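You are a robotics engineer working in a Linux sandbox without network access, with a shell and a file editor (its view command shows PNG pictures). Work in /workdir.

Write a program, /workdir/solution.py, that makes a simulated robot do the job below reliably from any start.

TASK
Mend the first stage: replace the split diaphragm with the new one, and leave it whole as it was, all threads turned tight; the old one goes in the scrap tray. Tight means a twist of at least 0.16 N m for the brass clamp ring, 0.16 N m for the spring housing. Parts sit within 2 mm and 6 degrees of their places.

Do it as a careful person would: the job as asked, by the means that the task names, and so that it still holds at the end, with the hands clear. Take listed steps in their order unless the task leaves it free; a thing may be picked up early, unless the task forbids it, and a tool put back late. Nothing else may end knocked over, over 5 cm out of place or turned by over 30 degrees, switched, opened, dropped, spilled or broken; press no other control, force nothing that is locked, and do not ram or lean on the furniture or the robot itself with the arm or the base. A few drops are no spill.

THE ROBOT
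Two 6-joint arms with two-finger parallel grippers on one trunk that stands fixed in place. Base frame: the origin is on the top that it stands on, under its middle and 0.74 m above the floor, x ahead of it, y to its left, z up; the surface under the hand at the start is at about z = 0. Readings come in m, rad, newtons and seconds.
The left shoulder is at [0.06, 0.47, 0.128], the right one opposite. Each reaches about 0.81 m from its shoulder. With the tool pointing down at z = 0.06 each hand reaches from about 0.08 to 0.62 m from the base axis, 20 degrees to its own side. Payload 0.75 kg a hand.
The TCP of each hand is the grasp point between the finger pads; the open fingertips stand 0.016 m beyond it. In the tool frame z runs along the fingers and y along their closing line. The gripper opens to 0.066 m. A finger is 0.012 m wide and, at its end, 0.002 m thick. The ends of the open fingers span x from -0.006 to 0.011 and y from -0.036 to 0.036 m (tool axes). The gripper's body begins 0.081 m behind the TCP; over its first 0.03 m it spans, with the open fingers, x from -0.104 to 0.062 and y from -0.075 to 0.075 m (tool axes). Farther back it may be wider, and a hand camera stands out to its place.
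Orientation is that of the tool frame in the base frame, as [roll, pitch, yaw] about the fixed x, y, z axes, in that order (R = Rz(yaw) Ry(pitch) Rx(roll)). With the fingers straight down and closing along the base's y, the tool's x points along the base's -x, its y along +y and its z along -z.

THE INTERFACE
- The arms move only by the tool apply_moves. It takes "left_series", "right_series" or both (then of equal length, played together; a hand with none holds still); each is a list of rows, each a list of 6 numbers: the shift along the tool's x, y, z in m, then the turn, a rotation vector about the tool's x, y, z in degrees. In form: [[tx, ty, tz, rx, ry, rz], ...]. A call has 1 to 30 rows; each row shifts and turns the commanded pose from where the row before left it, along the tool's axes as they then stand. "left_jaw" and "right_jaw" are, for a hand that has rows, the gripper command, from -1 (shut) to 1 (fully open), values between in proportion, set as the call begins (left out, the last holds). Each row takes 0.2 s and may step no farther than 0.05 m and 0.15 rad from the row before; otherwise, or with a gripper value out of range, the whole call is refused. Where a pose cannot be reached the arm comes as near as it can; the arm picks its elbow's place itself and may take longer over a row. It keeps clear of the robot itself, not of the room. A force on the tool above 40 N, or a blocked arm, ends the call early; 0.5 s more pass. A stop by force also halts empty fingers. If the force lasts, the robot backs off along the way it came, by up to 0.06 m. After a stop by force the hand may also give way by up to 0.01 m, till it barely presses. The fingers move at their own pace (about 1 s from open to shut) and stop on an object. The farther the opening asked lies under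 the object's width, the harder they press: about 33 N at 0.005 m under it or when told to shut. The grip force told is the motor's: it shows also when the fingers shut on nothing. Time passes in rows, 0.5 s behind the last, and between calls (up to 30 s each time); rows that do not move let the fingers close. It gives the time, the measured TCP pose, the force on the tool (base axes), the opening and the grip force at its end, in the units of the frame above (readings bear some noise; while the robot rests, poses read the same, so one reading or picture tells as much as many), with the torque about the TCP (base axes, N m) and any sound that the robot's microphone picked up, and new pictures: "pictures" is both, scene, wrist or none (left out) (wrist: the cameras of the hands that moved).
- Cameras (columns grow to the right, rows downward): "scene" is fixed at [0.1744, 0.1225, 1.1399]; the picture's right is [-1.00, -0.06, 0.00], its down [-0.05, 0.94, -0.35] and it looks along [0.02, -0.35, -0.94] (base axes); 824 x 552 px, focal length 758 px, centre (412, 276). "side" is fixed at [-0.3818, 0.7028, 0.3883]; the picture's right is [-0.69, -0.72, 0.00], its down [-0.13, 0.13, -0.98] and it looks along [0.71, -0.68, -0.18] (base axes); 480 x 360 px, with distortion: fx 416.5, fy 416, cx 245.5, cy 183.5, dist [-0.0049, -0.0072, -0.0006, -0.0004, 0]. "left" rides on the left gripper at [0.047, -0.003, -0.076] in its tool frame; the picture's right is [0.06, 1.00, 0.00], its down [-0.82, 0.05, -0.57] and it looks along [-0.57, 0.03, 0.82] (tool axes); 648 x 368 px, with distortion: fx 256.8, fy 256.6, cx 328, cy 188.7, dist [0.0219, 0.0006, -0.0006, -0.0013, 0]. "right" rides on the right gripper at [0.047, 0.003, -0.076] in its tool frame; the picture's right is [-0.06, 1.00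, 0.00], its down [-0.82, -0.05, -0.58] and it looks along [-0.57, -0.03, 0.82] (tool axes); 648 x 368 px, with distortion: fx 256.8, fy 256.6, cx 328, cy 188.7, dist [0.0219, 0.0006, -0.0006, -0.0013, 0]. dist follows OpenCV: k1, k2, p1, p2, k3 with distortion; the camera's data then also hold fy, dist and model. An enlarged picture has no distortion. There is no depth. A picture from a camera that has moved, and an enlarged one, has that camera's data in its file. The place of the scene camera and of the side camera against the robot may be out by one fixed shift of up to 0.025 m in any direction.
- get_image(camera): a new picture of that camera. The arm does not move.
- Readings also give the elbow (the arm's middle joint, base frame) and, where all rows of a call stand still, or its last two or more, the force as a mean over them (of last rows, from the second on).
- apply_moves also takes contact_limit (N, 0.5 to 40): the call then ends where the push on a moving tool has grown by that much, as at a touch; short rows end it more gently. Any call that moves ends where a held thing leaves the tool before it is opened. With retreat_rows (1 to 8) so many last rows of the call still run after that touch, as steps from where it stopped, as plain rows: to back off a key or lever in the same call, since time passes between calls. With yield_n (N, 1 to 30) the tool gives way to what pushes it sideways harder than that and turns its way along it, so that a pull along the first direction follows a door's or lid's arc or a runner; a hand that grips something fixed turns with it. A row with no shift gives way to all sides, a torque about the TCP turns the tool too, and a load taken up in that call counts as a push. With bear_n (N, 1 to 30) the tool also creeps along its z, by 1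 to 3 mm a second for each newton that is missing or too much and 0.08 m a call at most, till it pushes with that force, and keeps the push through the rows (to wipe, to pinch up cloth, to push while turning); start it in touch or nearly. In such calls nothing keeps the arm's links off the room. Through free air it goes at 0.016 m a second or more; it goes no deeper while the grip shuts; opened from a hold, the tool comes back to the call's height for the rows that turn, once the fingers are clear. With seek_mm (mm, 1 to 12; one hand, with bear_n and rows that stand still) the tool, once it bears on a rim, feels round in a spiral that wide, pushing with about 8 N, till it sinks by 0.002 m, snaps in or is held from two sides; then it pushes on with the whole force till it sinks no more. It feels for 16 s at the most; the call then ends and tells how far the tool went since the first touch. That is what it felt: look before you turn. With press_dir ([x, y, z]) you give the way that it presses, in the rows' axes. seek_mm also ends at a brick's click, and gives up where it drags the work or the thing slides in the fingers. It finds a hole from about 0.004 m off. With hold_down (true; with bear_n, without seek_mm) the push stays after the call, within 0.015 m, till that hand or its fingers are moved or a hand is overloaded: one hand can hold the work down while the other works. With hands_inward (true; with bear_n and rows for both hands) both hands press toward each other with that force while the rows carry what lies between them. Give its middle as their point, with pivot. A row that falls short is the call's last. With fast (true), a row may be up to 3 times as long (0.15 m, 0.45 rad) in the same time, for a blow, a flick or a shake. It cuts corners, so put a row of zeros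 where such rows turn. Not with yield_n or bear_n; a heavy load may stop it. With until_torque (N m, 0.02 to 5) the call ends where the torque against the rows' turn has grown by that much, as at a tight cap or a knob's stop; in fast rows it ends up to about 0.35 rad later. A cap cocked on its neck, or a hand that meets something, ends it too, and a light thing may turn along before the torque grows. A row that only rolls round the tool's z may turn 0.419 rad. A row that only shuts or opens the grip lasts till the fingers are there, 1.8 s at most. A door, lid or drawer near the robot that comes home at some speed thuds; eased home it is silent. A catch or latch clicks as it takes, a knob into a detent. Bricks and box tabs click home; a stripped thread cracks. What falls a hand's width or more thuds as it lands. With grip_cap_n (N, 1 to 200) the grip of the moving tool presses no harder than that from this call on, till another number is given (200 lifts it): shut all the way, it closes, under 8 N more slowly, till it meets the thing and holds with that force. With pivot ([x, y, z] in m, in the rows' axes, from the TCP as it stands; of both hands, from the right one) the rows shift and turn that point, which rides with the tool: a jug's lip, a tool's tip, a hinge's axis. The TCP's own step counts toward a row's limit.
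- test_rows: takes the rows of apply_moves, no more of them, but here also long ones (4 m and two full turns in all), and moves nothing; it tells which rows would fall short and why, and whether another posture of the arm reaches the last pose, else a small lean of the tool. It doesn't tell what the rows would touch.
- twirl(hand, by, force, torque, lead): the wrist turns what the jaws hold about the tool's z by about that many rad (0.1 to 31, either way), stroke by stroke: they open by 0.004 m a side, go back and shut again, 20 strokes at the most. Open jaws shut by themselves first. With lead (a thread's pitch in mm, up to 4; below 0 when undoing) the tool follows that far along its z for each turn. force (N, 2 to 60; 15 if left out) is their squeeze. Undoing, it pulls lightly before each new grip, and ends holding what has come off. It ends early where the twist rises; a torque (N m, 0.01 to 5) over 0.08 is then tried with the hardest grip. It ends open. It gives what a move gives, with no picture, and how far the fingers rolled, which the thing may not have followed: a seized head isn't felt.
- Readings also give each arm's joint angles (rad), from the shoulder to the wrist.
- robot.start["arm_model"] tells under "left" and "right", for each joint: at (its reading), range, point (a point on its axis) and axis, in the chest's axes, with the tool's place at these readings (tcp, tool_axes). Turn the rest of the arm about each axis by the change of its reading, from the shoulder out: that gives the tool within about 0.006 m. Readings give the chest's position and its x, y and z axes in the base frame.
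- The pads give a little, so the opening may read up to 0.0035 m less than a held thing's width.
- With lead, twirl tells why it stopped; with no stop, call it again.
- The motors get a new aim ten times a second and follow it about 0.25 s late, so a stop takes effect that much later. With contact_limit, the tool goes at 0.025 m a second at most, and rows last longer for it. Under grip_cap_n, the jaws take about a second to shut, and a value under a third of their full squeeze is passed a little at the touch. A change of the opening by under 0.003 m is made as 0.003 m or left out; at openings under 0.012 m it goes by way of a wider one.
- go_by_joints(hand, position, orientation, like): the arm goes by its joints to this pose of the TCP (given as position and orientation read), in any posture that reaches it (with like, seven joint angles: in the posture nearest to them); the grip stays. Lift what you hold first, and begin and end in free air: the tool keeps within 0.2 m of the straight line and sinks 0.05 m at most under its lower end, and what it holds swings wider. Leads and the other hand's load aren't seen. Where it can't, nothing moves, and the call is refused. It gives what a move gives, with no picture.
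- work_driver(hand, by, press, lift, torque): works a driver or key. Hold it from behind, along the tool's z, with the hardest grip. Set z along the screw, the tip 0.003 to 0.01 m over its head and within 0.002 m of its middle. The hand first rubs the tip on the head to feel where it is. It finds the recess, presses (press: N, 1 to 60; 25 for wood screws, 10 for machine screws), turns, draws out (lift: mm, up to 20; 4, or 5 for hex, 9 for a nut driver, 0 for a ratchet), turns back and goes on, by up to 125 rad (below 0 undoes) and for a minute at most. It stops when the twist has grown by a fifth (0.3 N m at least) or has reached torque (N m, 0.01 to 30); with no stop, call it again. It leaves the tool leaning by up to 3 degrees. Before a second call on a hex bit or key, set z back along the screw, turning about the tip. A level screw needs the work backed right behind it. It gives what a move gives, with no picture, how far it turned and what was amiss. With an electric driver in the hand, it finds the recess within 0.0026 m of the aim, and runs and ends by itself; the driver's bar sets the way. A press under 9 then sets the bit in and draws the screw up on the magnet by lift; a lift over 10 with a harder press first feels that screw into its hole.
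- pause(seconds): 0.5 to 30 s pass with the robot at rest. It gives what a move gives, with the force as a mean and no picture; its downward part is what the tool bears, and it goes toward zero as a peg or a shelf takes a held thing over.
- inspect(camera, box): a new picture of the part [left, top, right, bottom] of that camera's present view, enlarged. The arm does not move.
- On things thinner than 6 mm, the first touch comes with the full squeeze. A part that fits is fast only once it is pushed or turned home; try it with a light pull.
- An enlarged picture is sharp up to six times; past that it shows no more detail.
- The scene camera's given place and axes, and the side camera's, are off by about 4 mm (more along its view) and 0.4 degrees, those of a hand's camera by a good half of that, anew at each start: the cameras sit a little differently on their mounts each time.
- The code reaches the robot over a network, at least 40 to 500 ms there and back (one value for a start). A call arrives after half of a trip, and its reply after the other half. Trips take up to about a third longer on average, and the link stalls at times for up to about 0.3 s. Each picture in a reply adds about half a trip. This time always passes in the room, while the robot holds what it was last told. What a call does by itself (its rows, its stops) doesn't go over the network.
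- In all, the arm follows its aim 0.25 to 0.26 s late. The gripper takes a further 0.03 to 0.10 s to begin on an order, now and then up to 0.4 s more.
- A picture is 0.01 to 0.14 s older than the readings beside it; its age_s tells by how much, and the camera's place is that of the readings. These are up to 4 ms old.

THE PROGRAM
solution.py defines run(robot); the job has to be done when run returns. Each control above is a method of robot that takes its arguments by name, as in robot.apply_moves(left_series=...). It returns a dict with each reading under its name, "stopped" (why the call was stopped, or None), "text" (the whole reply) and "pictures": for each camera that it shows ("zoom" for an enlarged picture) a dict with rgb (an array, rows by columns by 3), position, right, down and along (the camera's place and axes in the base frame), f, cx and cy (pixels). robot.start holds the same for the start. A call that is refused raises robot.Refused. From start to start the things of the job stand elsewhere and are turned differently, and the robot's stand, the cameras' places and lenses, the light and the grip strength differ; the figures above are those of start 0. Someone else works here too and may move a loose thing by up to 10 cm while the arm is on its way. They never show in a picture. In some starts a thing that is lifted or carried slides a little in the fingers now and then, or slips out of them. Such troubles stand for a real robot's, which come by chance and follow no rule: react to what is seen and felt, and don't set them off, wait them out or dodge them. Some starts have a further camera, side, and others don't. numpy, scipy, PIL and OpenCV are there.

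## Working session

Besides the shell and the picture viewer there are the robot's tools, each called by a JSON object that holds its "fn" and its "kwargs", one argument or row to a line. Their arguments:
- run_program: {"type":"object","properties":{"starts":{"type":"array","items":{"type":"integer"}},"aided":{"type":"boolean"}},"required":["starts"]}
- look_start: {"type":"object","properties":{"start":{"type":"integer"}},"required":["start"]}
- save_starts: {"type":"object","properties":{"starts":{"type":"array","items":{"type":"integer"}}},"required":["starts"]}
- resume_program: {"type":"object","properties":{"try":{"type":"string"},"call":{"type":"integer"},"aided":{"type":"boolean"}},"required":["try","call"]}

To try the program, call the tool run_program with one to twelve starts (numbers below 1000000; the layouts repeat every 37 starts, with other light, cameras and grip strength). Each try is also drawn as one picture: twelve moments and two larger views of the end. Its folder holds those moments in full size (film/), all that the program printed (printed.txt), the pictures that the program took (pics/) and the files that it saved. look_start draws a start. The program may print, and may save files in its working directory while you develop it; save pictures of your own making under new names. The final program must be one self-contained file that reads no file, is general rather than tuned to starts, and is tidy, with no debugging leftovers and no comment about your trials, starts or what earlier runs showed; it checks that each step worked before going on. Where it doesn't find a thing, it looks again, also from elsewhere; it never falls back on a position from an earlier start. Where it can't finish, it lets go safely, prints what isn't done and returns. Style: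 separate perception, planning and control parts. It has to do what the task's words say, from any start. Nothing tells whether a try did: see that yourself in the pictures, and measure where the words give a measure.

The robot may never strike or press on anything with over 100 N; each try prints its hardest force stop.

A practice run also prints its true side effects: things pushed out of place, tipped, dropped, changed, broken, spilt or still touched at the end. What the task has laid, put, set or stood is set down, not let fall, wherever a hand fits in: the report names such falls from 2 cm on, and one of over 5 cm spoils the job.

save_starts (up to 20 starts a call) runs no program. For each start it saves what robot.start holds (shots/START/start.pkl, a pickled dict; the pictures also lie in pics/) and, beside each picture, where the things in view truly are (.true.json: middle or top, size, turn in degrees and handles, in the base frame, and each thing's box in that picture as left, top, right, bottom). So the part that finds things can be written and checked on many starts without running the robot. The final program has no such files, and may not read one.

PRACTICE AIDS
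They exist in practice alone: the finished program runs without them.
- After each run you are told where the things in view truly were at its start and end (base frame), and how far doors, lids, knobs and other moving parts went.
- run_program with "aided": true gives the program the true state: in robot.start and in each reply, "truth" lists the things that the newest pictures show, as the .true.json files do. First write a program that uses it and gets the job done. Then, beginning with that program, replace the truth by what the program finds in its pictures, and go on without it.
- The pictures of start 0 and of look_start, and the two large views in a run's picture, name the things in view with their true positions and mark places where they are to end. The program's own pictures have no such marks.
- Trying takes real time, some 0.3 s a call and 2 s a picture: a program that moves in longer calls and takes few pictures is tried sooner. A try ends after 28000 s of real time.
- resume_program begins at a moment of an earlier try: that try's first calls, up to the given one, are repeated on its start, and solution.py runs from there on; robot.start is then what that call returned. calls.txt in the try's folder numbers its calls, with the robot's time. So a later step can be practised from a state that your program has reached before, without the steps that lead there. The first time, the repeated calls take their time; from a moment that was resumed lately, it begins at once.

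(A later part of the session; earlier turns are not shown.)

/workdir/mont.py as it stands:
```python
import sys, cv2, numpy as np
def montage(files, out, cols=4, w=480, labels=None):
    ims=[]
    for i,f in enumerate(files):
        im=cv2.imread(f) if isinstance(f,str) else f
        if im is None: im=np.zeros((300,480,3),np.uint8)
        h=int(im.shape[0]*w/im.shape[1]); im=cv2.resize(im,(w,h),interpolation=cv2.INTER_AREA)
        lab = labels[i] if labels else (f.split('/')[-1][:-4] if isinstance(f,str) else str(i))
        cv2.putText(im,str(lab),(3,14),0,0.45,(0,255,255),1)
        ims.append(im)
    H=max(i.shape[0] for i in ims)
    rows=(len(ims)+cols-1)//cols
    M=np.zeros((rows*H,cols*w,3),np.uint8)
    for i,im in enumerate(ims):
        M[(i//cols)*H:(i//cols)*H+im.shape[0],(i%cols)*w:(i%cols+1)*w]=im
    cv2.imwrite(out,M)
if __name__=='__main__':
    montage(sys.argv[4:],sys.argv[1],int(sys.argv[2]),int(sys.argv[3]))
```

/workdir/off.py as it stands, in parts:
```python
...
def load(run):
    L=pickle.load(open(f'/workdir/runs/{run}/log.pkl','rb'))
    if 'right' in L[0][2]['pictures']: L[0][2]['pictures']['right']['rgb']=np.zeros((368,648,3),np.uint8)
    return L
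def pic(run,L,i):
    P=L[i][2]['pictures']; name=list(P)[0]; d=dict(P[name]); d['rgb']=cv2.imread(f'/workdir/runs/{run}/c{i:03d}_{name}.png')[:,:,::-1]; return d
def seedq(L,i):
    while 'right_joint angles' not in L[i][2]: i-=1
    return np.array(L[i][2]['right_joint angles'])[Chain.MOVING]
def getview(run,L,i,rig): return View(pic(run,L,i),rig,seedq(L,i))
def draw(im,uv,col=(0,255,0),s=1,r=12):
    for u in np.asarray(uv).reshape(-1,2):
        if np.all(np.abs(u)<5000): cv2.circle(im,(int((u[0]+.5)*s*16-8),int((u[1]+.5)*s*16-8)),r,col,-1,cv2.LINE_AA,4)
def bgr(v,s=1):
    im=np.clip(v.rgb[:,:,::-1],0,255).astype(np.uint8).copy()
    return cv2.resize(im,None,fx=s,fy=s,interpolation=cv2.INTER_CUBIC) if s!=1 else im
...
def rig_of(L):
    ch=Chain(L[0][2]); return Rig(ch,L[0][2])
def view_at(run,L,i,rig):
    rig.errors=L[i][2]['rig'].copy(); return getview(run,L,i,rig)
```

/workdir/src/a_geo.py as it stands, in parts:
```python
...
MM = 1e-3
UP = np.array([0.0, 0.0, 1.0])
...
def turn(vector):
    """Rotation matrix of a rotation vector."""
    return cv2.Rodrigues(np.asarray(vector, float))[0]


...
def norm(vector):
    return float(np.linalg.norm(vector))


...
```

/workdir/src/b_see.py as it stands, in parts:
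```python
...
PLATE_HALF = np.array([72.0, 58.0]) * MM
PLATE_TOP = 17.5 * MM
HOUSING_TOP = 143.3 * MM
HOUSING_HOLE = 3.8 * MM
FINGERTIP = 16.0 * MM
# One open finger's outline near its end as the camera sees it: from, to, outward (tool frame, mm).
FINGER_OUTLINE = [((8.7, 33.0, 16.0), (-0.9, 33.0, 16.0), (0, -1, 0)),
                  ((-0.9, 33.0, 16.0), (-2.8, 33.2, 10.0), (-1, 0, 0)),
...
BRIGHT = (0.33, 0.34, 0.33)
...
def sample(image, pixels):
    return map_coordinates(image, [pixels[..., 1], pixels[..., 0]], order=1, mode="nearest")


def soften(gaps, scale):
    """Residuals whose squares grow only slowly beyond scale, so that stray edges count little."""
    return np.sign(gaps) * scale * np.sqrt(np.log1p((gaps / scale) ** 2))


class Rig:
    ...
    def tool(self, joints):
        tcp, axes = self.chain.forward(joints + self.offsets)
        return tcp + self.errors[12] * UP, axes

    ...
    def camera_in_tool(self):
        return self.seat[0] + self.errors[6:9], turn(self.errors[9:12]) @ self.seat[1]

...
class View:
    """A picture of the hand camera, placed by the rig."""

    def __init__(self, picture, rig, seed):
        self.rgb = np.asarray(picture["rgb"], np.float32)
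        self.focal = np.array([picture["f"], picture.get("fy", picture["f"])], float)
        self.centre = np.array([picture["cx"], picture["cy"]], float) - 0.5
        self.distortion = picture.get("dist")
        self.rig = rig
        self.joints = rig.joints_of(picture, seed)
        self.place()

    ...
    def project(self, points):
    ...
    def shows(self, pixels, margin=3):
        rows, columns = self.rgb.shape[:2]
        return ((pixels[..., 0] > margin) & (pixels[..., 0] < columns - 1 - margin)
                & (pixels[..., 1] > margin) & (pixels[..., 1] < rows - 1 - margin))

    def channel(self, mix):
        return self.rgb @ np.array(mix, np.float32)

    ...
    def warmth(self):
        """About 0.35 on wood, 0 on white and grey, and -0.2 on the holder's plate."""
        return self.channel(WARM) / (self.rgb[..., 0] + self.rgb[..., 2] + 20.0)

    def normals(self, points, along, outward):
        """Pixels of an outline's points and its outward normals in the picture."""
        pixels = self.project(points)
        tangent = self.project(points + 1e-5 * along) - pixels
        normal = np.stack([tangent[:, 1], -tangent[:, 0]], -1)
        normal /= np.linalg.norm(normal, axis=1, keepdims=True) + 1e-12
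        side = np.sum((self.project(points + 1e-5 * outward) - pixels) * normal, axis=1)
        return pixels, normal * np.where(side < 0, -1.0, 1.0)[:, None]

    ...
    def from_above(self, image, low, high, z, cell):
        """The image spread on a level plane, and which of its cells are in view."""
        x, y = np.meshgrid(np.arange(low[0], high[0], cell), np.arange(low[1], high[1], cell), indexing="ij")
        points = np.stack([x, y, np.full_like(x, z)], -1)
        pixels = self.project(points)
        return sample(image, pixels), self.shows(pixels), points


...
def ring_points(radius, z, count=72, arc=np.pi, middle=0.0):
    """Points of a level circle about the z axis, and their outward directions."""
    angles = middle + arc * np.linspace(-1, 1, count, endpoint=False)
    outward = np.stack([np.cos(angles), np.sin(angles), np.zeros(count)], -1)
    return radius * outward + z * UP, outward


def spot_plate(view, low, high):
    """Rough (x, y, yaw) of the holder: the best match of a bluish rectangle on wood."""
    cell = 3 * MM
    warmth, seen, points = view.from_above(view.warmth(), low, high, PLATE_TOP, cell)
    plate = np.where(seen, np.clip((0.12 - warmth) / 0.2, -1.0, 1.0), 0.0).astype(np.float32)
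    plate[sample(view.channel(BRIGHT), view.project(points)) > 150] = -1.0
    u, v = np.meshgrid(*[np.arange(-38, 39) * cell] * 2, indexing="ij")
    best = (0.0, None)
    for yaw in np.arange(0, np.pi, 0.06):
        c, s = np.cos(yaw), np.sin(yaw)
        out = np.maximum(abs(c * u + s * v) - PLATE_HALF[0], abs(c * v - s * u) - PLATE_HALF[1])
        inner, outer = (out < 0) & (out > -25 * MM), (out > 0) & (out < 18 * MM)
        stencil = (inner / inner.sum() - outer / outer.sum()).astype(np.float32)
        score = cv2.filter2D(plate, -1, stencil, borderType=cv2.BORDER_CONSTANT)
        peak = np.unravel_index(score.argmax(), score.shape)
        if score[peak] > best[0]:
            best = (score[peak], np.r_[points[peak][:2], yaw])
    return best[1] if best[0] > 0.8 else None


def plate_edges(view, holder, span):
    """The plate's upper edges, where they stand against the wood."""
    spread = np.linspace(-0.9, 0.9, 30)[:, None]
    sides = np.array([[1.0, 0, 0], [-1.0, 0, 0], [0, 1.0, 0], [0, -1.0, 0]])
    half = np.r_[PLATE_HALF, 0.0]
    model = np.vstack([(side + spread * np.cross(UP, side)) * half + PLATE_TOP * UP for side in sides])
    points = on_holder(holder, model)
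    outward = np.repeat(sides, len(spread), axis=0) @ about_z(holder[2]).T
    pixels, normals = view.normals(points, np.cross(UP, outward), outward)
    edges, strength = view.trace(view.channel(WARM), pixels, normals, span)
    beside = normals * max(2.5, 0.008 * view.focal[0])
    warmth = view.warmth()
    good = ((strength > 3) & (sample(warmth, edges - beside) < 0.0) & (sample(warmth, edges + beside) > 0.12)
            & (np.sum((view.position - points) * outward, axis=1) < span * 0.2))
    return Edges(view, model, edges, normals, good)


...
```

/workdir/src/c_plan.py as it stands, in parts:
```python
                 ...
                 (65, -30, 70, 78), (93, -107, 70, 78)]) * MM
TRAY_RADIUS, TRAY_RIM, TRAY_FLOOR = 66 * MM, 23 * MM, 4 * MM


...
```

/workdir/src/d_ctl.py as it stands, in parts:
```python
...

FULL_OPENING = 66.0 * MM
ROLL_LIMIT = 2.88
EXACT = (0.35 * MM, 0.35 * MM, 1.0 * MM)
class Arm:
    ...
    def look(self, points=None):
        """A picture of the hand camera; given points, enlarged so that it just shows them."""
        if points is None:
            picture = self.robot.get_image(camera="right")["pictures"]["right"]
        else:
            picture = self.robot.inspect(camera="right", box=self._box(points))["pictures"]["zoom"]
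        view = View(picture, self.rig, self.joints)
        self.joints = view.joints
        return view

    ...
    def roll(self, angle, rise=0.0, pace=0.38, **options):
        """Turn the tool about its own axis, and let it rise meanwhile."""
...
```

```bash
cd /workdir && python3 - <<'E'
s=open('src/b_see.py').read()
s=s.replace('''    def __init__(self, picture, rig, seed):
        self.rgb = np.asarray(picture["rgb"], np.float32)''','''    def __init__(self, picture, rig, seed, opening=FULL_OPENING):
        self.rgb = np.asarray(picture["rgb"], np.float32)
        self.opening = opening''')
s=s.replace('''    def channel(self, mix):''','''    def sees(self, points):
        """Which points are in the picture and not behind a finger."""
        tcp, axes = self.rig.tool(self.joints)
        eye = self.rig.camera_in_tool()[0]
        rays = (points - tcp) @ axes - eye
        crossing = eye + rays * np.minimum((FINGERTIP - eye[2]) / np.maximum(rays[..., 2:], 1e-6), 1.0)
        hidden = (np.abs(crossing[..., 1]) > self.opening / 2 - 0.5 * MM) & (crossing[..., 0] < 10 * MM)
        return self.shows(self.project(points)) & ~hidden

    def channel(self, mix):''')
s=s.replace('''        pixels = self.project(points)
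        return sample(image, pixels), self.shows(pixels), points
''','''        return sample(image, self.project(points)), self.sees(points), points
''')
s=s.replace("FINGERTIP = 16.0 * MM\n","FINGERTIP = 16.0 * MM\nFULL_OPENING = 66.0 * MM\n")
a=s.index("def spot_plate("); b=s.index("def plate_edges(")
s=s[:a]+'''def spot_rectangle(view, likeness, half, z, near, reach):
    """(x, y, yaw) and score of the level rectangle that best covers where likeness is 1, not -1."""
    cell, size = 3 * MM, reach + norm(half) + 20 * MM
    values, seen, points = view.from_above(likeness, near[:2] - size, near[:2] + size, z, cell)
    values = np.where(seen, values, 0.0).astype(np.float32)
    allowed = np.linalg.norm(points[..., :2] - near[:2], axis=-1) < reach
    u, v = np.meshgrid(*[np.arange(-38, 39) * cell] * 2, indexing="ij")
    best = (None, -1.0)
    for yaw in np.arange(0, np.pi, 0.06):
        c, s = np.cos(yaw), np.sin(yaw)
        out = np.maximum(abs(c * u + s * v) - half[0], abs(c * v - s * u) - half[1])
        inner, outer = (out < 0) & (out > -25 * MM), (out > 0) & (out < 18 * MM)
        stencil = (inner / inner.sum() - outer / outer.sum()).astype(np.float32)
        score = cv2.filter2D(values, -1, stencil, borderType=cv2.BORDER_CONSTANT)
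        score -= cv2.filter2D(-seen.astype(np.float32), -1, stencil, borderType=cv2.BORDER_CONSTANT)
        peak = np.unravel_index(np.where(allowed, score, -2.0).argmax(), score.shape)
        if score[peak] > best[1]:
            best = (np.r_[points[peak][:2], yaw], float(score[peak]))
    return best


def spot_plate(view, near, reach):
    """Rough (x, y, yaw) of the holder, whose plate is bluish, or None."""
    bluish = np.where(view.channel(BRIGHT) > 150, -1.0, np.clip((0.12 - view.warmth()) / 0.2, -1.0, 1.0))
    holder, score = spot_rectangle(view, bluish, PLATE_HALF, PLATE_TOP, near, reach)
    return holder if score > 0.6 else None


def spot_tray(view, near, reach):
    """(x, y, yaw) of the red tray, or None."""
    red, green, blue = np.moveaxis(view.rgb + 8.0, -1, 0)
    redness = np.clip(np.log(red * blue / green ** 2) / 0.2 - 1.8, -1.0, 1.0)
    tray, score = spot_rectangle(view, redness, TRAY_HALF, 0.75 * TRAY_RIM, near, reach)
    return tray if score > 0.9 else None


'''+s[b:]
s=s.replace("HOUSING_TOP = 143.3 * MM\nHOUSING_HOLE = 3.8 * MM\n","TRAY_HALF = np.array([55.0, 45.0]) * MM\nTRAY_RIM, TRAY_FLOOR = 22 * MM, 4 * MM\nHOUSING_TOP = 143.3 * MM\nHOUSING_HOLE = 3.9 * MM\n")
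s+='''

class Shape:
    """A round part as the camera sees it, in mm from the middle of its underside.

    Its circles are (radius, height); its solids, which may hide them, (bore, radius, from, to).
    """

    COUNT = 72

    def __init__(self, circles, solids):
        self.solids = np.array(solids) * MM
        self.points = np.array([ring_points(radius * MM, z * MM, self.COUNT)[0] for radius, z in circles])

    def placed(self, place, tilt=(0.0, 0.0)):
        return place + self.points @ turn([tilt[0], tilt[1], 0.0]).T

    def hides(self, place, points, eye):
        hidden = np.zeros(points.shape[:-1], bool)
        for bore, radius, low, high in self.solids:
            for z in place[2] + np.linspace(low, high, 6):
                share = (z - points[..., 2:]) / (eye[2] - points[..., 2:])
                out = np.linalg.norm((points + share * (eye - points) - place)[..., :2], axis=-1)
                hidden |= (share[..., 0] > 0.002) & (out > bore) & (out < radius)
        return hidden


class EdgeMap:
    """How sharply a view's colours change, and which way."""

    def __init__(self, view, blur):
        down, right = np.gradient(cv2.GaussianBlur(view.rgb, (0, 0), blur) * 2.5 * blur, axis=(0, 1))
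        self.tensor = np.stack([right * right, right * down, down * down], -1).mean(axis=2).astype(np.float32)

    def response(self, pixels, normals):
        """From 0 up: how clearly an edge with these normals runs through these pixels."""
        flat = pixels.reshape(-1, pixels.shape[-2], 2).astype(np.float32)
        values = np.concatenate([cv2.remap(self.tensor, flat[first:first + 30000], None, cv2.INTER_LINEAR)
                                 for first in range(0, len(flat), 30000)])
        xx, xy, yy = np.moveaxis(values.reshape(pixels.shape[:-1] + (3,)), -1, 0)
        across = xx * normals[..., 0] ** 2 + 2 * xy * normals[..., 0] * normals[..., 1] + yy * normals[..., 1] ** 2
        return np.log(np.maximum((across + 9.0) / (3 * np.abs(xx + yy - across) + 9.0), 1.0))


def circle_normals(pixels):
    along = np.roll(pixels, -1, -2) - np.roll(pixels, 1, -2)
    return along[..., ::-1] * [1.0, -1.0] / (np.linalg.norm(along, axis=-1, keepdims=True) + 1e-9)


@dataclass
class Sighting:
    place: np.ndarray
    tilt: np.ndarray
    share: float         # of the expected edges that were seen


def in_sight(view, shape, place, others):
    points = shape.placed(place)
    visible = view.sees(points)
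    for other, where in [(shape, place)] + list(others):
        visible &= ~other.hides(where, points, view.position)
    return visible


def search_shape(view, shape, place, shifts, blur, others=(), every=1):
    """Scores of the shape at each shift from a place; blur is a length at that place."""
    visible = in_sight(view, shape, place, others)[:, ::every]
    edges = EdgeMap(view, max(0.8, blur * view.focal[0] / norm(view.position - place)))
    scores = []
    for some in np.array_split(shifts, len(shifts) // 2000 + 1):
        pixels = view.project(some[:, None, None] + shape.placed(place)[:, ::every])
        scores.append((np.minimum(edges.response(pixels, circle_normals(pixels)), 3.5) * visible).sum(axis=(1, 2)))
    return np.concatenate(scores) / max(visible.sum(), 1)


def lattice(reach, step, ray=UP, depths=(0.0,)):
    across = np.arange(-reach, reach + step / 2, step)
    return np.array([[x, y, 0.0] + depth * ray for x in across for y in across for depth in depths])


def fit_shape(view, shape, guess, reach=6 * MM, doubt=0.7 * MM, sway=0.01, others=(), tilt=(0.0, 0.0)):
    """Find a part near a guess, whose height is known to within doubt and its tilt to within sway."""
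    ray = (view.position - guess) / (view.position - guess)[2]
    place = guess
    for span, step, depths in ((reach, 0.5 * MM, (0.0,) if doubt < MM else np.linspace(-2, 2, 5) * doubt),
                               (0.6 * MM, 0.15 * MM, np.linspace(-1, 1, 5) * doubt)):
        shifts = lattice(span, step, ray, depths)
        scores = search_shape(view, shape, place, shifts, 0.6 * step, others)
        place = place + shifts[(scores - 0.03 * ((place[2] + shifts[:, 2] - guess[2]) / doubt) ** 2).argmax()]
    edges, pose = EdgeMap(view, 1.1), np.r_[place, tilt]
    prior, spread = np.r_[guess[2], tilt], np.array([doubt, sway, sway])
    for span in (4.0, 2.5, 1.5):
        pixels = view.project(shape.placed(pose[:3], pose[3:]))
        normals, steps = circle_normals(pixels), np.arange(-span - 1, span + 1.1, 0.2)
        profile = edges.response(pixels + steps[:, None, None, None] * normals, normals)
        profile = gaussian_filter1d(profile, 3, axis=0)
        best, visible = profile.argmax(axis=0), in_sight(view, shape, pose[:3], others)
        good = visible & (profile.max(axis=0) > 0.7) & (np.abs(steps[best]) <= span)
        found, weight = pixels + steps[best][..., None] * normals, 2.0 * np.sqrt(16 / max(good.sum(), 16))

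        def costs(values):
            gaps = np.sum((view.project(shape.placed(values[:3], values[3:])) - found) * normals, axis=-1)
            return np.r_[weight * soften(gaps[good], 0.4 * span), (values[2:] - prior) / spread]

        pose = least_squares(costs, pose, x_scale=[MM, MM, MM, 0.05, 0.05], max_nfev=15).x
    return Sighting(pose[:3], pose[3:], good.sum() / max(visible.sum(), 40))
'''
open('src/b_see.py','w').write(s)
s=open('src/d_ctl.py').read()
s=s.replace("FULL_OPENING = 66.0 * MM\n","").replace("View(picture, self.rig, self.joints)\n        self.joints","View(picture, self.rig, self.joints, self.opening)\n        self.joints")
open('src/d_ctl.py','w').write(s)
s=open('src/c_plan.py').read()
s=s.replace("TRAY_RADIUS, TRAY_RIM, TRAY_FLOOR = 66 * MM, 23 * MM, 4 * MM\n","")
open('src/c_plan.py','w').write(s)
s=open('off.py').read()
s=s.replace("def getview(run,L,i,rig): return View(pic(run,L,i),rig,seedq(L,i))","""def wid(L,i):
    while 'right_gripper_width' not in L[i][2]: i-=1
    return L[i][2]['right_gripper_width']
def getview(run,L,i,rig): return View(pic(run,L,i),rig,seedq(L,i),wid(L,i))""")
open('off.py','w').write(s)
E
cat > shapes0.py <<'E'
SH={'diaphragm':Shape([(13.15,2.3),(6.55,2.4),(4.55,11.6),(3.72,12.5)],[(0,13.0,0,2.1),(0,4.4,2.3,11.5)]),
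'thrust ring':Shape([(13.1,7.4),(9.55,7.4),(12.65,8.1),(9.9,8.2),(13.1,0.4),(9.55,0.4)],[(9.7,12.95,0.4,7.3)]),
'clamp ring':Shape([(10.55,18),(18.6,18.1),(10.6,14.8)],[(10.7,18.4,14.9,17.9),(15,19.5,0,16.5)]),
'spring pad':Shape([(8.85,7.5),(5.15,16.5),(4.35,18.1),(8.85,0)],[(0,8.7,0,7.3),(0,5,7.5,16.3)]),
'spring with its guide':Shape([(10.05,35.2),(9.15,36.5),(10.05,27.8)],[(0,9.9,27.8,35),(0,9.3,0,27.8)]),
'spring housing':Shape([(3.9,71.3),(12.85,71.3),(15.1,69.2)],[(0,24,0,24),(0,20,24,45),(0,14.8,45,69)]),
'body':Shape([(13.65,88.9),(15.2,90),(20.15,83),(21.15,81),(22.6,74.1)],[(13.8,15.1,82,88.8),(0,20,74,81)])}
E
cat > t11.py <<'E'
from off import *
exec(open('shapes0.py').read())
def show(v,sh,f,others=()):
    im=bgr(v); P=sh.placed(f.place,f.tilt); vis=in_sight(v,sh,f.place,others); draw(im,v.project(P)[vis],r=14); return im
if __name__=='__main__':
  ims=[];labs=[]
  for run in ('020_start0','016_start0','016_start1','016_start2'):
    L=load(run); rig=rig_of(L)
    for i,(n,k,d) in enumerate(L):
        if n=='inspect' and d.get('tag'):
            name,p=d['tag']; v=view_at(run,L,i,rig); held=wid(L,i)<{'diaphragm':.012,'thrust ring':.028,'clamp ring':.041,'spring pad':.012,'spring with its guide':.02,'spring housing':.051}[name]
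            t=time.time(); f=fit_shape(v,SH[name],p,doubt=1.5e-3 if held else .7e-3,sway=0.03 if held else .01)
            print(run[-6:],i,name[:12].ljust(12),'H' if held else ' ',((f.place-p)*1e3).round(2),np.degrees(f.tilt).round(1),round(f.share,2),round(time.time()-t,2))
            if i in (111,117,120,130,134,166,178,182,191,206,216,232,243,258,345,370,359,386,397,96): ims.append(show(v,SH[name],f)); labs.append(i)
  montage(ims,'pics/m.png',4,400,labs)
E
python3 t11.py
```

```text
start0 111 spring pad     [-0.08  0.14  0.1 ] [-0.  -0.1] 0.72 0.15
start0 117 spring pad   H [ 0.84  0.26 -3.33] [-1.6  1.8] 0.72 0.22
start0 120 spring pad   H [0.33 0.07 0.89] [ 0.5 -0.7] 0.7 0.2
start0 122 spring pad   H [0.1  0.47 0.2 ] [-0.4 -0.2] 0.85 0.2
start0 130 spring pad     [-0.77  0.17 -0.03] [-0.   0.1] 0.7 0.12
start0 134 clamp ring     [-0.26 -0.07 -0.07] [0.  0.1] 0.84 0.11
start0 140 clamp ring   H [-0.75 -0.19  0.2 ] [-0.4  0.3] 0.79 0.17
start0 143 clamp ring   H [0.06 0.05 0.73] [-0.  -0.7] 0.67 0.16
start0 148 clamp ring   H [0.66 0.28 0.63] [-0.1 -0.6] 0.72 0.18
start0 154 clamp ring   H [-0.47  0.12  1.09] [-0.3 -0.3] 0.69 0.18
start0 162 clamp ring   H [-0.09  0.28  1.44] [-0.8 -1.2] 0.67 0.2
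start0 166 clamp ring   H [-0.09  0.29  1.39] [-0.6 -0. ] 0.72 0.18
start0 169 clamp ring   H [0.06 0.31 0.81] [-0.1  0.7] 0.72 0.18
start0 178 clamp ring     [0.23 0.31 0.75] [ 0.  -0.1] 0.86 0.12
start0 182 thrust ring    [-0.22 -0.03  0.08] [-0.  0.] 0.72 0.14
start0 188 thrust ring  H [-0.31 -0.07  0.16] [-0. -0.] 0.75 0.29
start0 191 thrust ring  H [-0.38 -0.57  0.63] [ 0.1 -0.3] 0.67 0.26
start0 194 thrust ring  H [-0.15 -0.04  0.31] [-0.3 -0.6] 0.87 0.26
start0 202 thrust ring    [0.16 0.25 0.17] [-0.1 -0. ] 0.82 0.13
start0 206 diaphragm      [-0.1   0.1  -0.19] [ 0.1 -0.1] 0.9 0.12
start0 213 diaphragm    H [-0.4   0.59 -0.05] [0.2 0.7] 0.58 0.21
start0 216 diaphragm    H [0.27 0.14 0.49] [ 0.2 -0.4] 0.64 0.18
start0 218 diaphragm    H [-0.36  0.15  0.33] [-0.6  0.6] 0.74 0.16
start0 229 diaphragm      [ 0.81 -0.01  0.35] [ 0.1 -0.1] 0.91 0.09
start0 232 diaphragm      [2.63 5.   0.21] [-0.1  0. ] 0.85 0.09
start0 238 diaphragm    H [-0.79  5.01  0.56] [-0.   0.1] 0.84 0.17
start0 243 diaphragm    H [-3.83 -2.81  1.52] [-0.   0.2] 0.85 0.17
start0 254 diaphragm    H [-4.19 -2.95  1.31] [0.  0.3] 0.86 0.17
start0 258 diaphragm      [-0.46 -0.15 -0.03] [-0.9  0.9] 0.33 0.11
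start0 260 thrust ring    [0.28 0.2  0.01] [-0.1  0. ] 0.83 0.12
start0 267 thrust ring  H [-0.52  0.26  0.43] [-0.1  0.1] 0.85 0.23
start0 272 thrust ring  H [-0.15 -0.18  0.47] [ 1. -0.] 0.63 0.23
start0 289 thrust ring  H [-1.58 -0.67  0.33] [0.1 0.5] 0.3 0.22
start0 293 thrust ring    [0.15 0.08 1.37] [ 0.1 -0.1] 0.3 0.14
start0 295 clamp ring     [0.14 0.3  0.76] [ 0. -0.] 0.81 0.11
start0 301 clamp ring   H [-0.14  0.42  0.75] [ 0. -0.] 0.83 0.15
start0 306 clamp ring   H [-0.02 -0.17  1.32] [0.5 0.1] 0.73 0.15
start0 320 clamp ring   H [-0.01 -0.3   0.65] [-0.1 -0.3] 0.82 0.16
start0 322 clamp ring   H [-0.26 -0.05  1.44] [0.  0.2] 0.81 0.15
start0 327 clamp ring   H [ 0.05 -0.21  0.95] [-0.5 -0.2] 0.83 0.15
start0 331 clamp ring     [0.14 0.33 2.83] [ 0.4 -0.1] 0.89 0.1
start0 334 spring pad     [-0.43  0.43  0.15] [-0. -0.] 0.76 0.1
start0 340 spring pad   H [-0.74  0.19 -0.17] [0.1 0.2] 0.8 0.17
start0 345 spring pad   H [0.21 0.13 1.51] [ 0.1 -0.1] 0.7 0.18
start0 353 spring pad   H [-0.11  0.2   1.25] [-0.  -0.2] 0.81 0.18
start0 357 spring pad     [4.15 2.06 0.87] [-0.9  0.2] 0.32 0.12
start0 359 spring with    [-0.11 -0.47  0.61] [-0.2  0.1] 0.83 0.1
start0 365 spring with  H [-0.12 -1.08  0.84] [-0.7 -0.1] 0.77 0.15
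start0 370 spring with  H [-0.   -0.54  0.9 ] [-0.4  0.5] 0.74 0.17
start0 380 spring with  H [-0.66 -0.46  0.97] [0.4 0.2] 0.68 0.18
start0 384 spring with    [-0.9  -0.27  0.18] [-0.3  0.2] 0.72 0.11
start0 386 spring housi   [-0.16 -0.64  0.04] [ 0. -0.] 0.9 0.1
start0 392 spring housi H [-0.3  -0.44  0.14] [ 0.2 -0.3] 0.86 0.17
start0 397 spring housi H [ 0.06 -0.39  0.19] [ 0.7 -0.9] 0.81 0.16
start0 410 spring housi H [-0.35 -0.43 -0.36] [ 0.2 -0.5] 0.79 0.17
start0 412 spring housi H [-0.71  0.81 -0.29] [-0.   0.4] 0.82 0.17
start0 417 spring housi H [-0.81  0.4  -1.1 ] [-0.2  0.4] 0.8 0.17
start0 424 spring housi H [-1.55 -0.28 -2.52] [-0.3  0.4] 0.85 0.17
start0 430 spring housi H [-1.32 -0.42 -4.22] [-0.3  0.3] 0.86 0.17
start0 437 spring housi H [-0.48 -0.49 -6.05] [-0.2 -0.5] 0.86 0.16
start0 441 spring housi   [ 0.6  -1.87  0.55] [-0.2 -0.1] 0.95 0.11
start0 21 spring housi   [0.03 0.43 0.6 ] [ 0.2 -0.2] 0.97 0.11
start0 31 spring housi H [0.08 0.23 0.44] [ 0.1 -0.3] 0.79 0.17
start0 33 spring housi H [-0.1   0.17  0.72] [-0.4  0.3] 0.78 0.16
start0 42 spring housi H [-0.07  0.08  0.43] [-0.4  0.3] 0.79 0.16
start0 48 spring housi H [0.2  0.24 0.65] [-0.3  0.2] 0.81 0.17
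start0 53 spring housi H [0.05 0.01 0.82] [-0.4  0.2] 0.78 0.17
start0 58 spring housi H [0.03 0.6  0.76] [ 0.  -0.1] 0.81 0.18
start0 64 spring housi H [-0.18 -0.04  0.17] [-0.2  1.3] 0.8 0.19
start0 69 spring housi H [ 0.01 -0.13  0.44] [-1.1  0.5] 0.81 0.19
start0 72 spring housi H [ 0.09 -0.25  0.45] [0.  0.2] 0.86 0.15
start0 83 spring housi   [-0.21 -0.56  0.32] [ 0.1 -0.1] 0.94 0.1
start0 87 spring with    [-0.37 -0.47 -0.01] [-0.3  0.1] 0.69 0.11
start0 93 spring with  H [-0.71 -1.    0.29] [-0.7  0.5] 0.76 0.16
start0 96 spring with  H [-1.03 -0.49  0.05] [-0.   0.3] 0.69 0.16
start0 98 spring with  H [-0.11 -1.2   0.63] [-1.   0.2] 0.73 0.16
start0 107 spring with    [-0.04 -0.81  0.46] [-0.2  0.2] 0.78 0.1
start0 111 spring pad     [-0.12  0.03  0.13] [-0.1 -0. ] 0.7 0.1
start1 21 spring housi   [0.34 0.21 0.5 ] [ 0.1 -0.2] 0.94 0.1
start1 27 spring housi H [-0.89  0.3   1.08] [0.2 0.1] 0.77 0.16
start1 29 spring housi H [-0.4  -0.4   1.07] [-0.2  0.3] 0.79 0.19
start1 36 spring housi H [-0.19 -0.59  0.94] [-0.1  0.3] 0.81 0.2
start1 41 spring housi H [-0.25 -0.47  0.95] [-0.2  0.3] 0.79 0.2
start1 47 spring housi H [-0.45 -0.45  0.97] [-0.2  0.3] 0.82 0.2
start1 52 spring housi H [-0.38 -0.85  1.11] [0.3 1. ] 0.78 0.22
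start1 59 spring housi H [-0.32 -0.87  0.34] [-0.8  0.8] 0.8 0.2
start1 67 spring housi H [-0.1  -0.96 -0.88] [-0.1  0.4] 0.82 0.19
start1 76 spring housi H [-0.61 -1.06 -1.6 ] [-0.3  0.5] 0.82 0.19
start2 21 spring housi   [0.16 0.32 0.54] [ 0.3 -0.2] 0.94 0.14
start2 27 spring housi H [-0.39 -0.35  0.52] [-0.2 -0.2] 0.8 0.21
start2 29 spring housi H [-0.83  0.73  0.96] [-0.4  0. ] 0.77 0.2
start2 35 spring housi H [-1.13  0.78  0.69] [-0.4  0.2] 0.81 0.19
start2 41 spring housi H [-1.27  0.99  0.76] [-0.3  0.3] 0.81 0.2
start2 47 spring housi H [-1.2   0.81  0.94] [-0.4  0.2] 0.8 0.19
start2 55 spring housi H [-1.72  0.86  0.96] [0.6 0.4] 0.81 0.19
start2 61 spring housi H [-1.18  0.81  1.25] [-0.1  1.7] 0.8 0.19
start2 70 spring housi H [-5.83 -5.87 -0.  ] [0. 0.] 0.0 0.18
start2 75 spring housi H [ 1.59  2.34 -0.  ] [ 0. -0.] 0.02 0.22
start2 78 spring housi H [ 1.84  5.54 -0.  ] [0. 0.] 0.0 0.2
start2 89 spring housi   [5.75 6.02 0.16] [-0.1  0.1] 0.06 0.12
start2 93 spring with    [ 6.07 -1.28  0.47] [ 0.2 -0.2] 0.17 0.14
```

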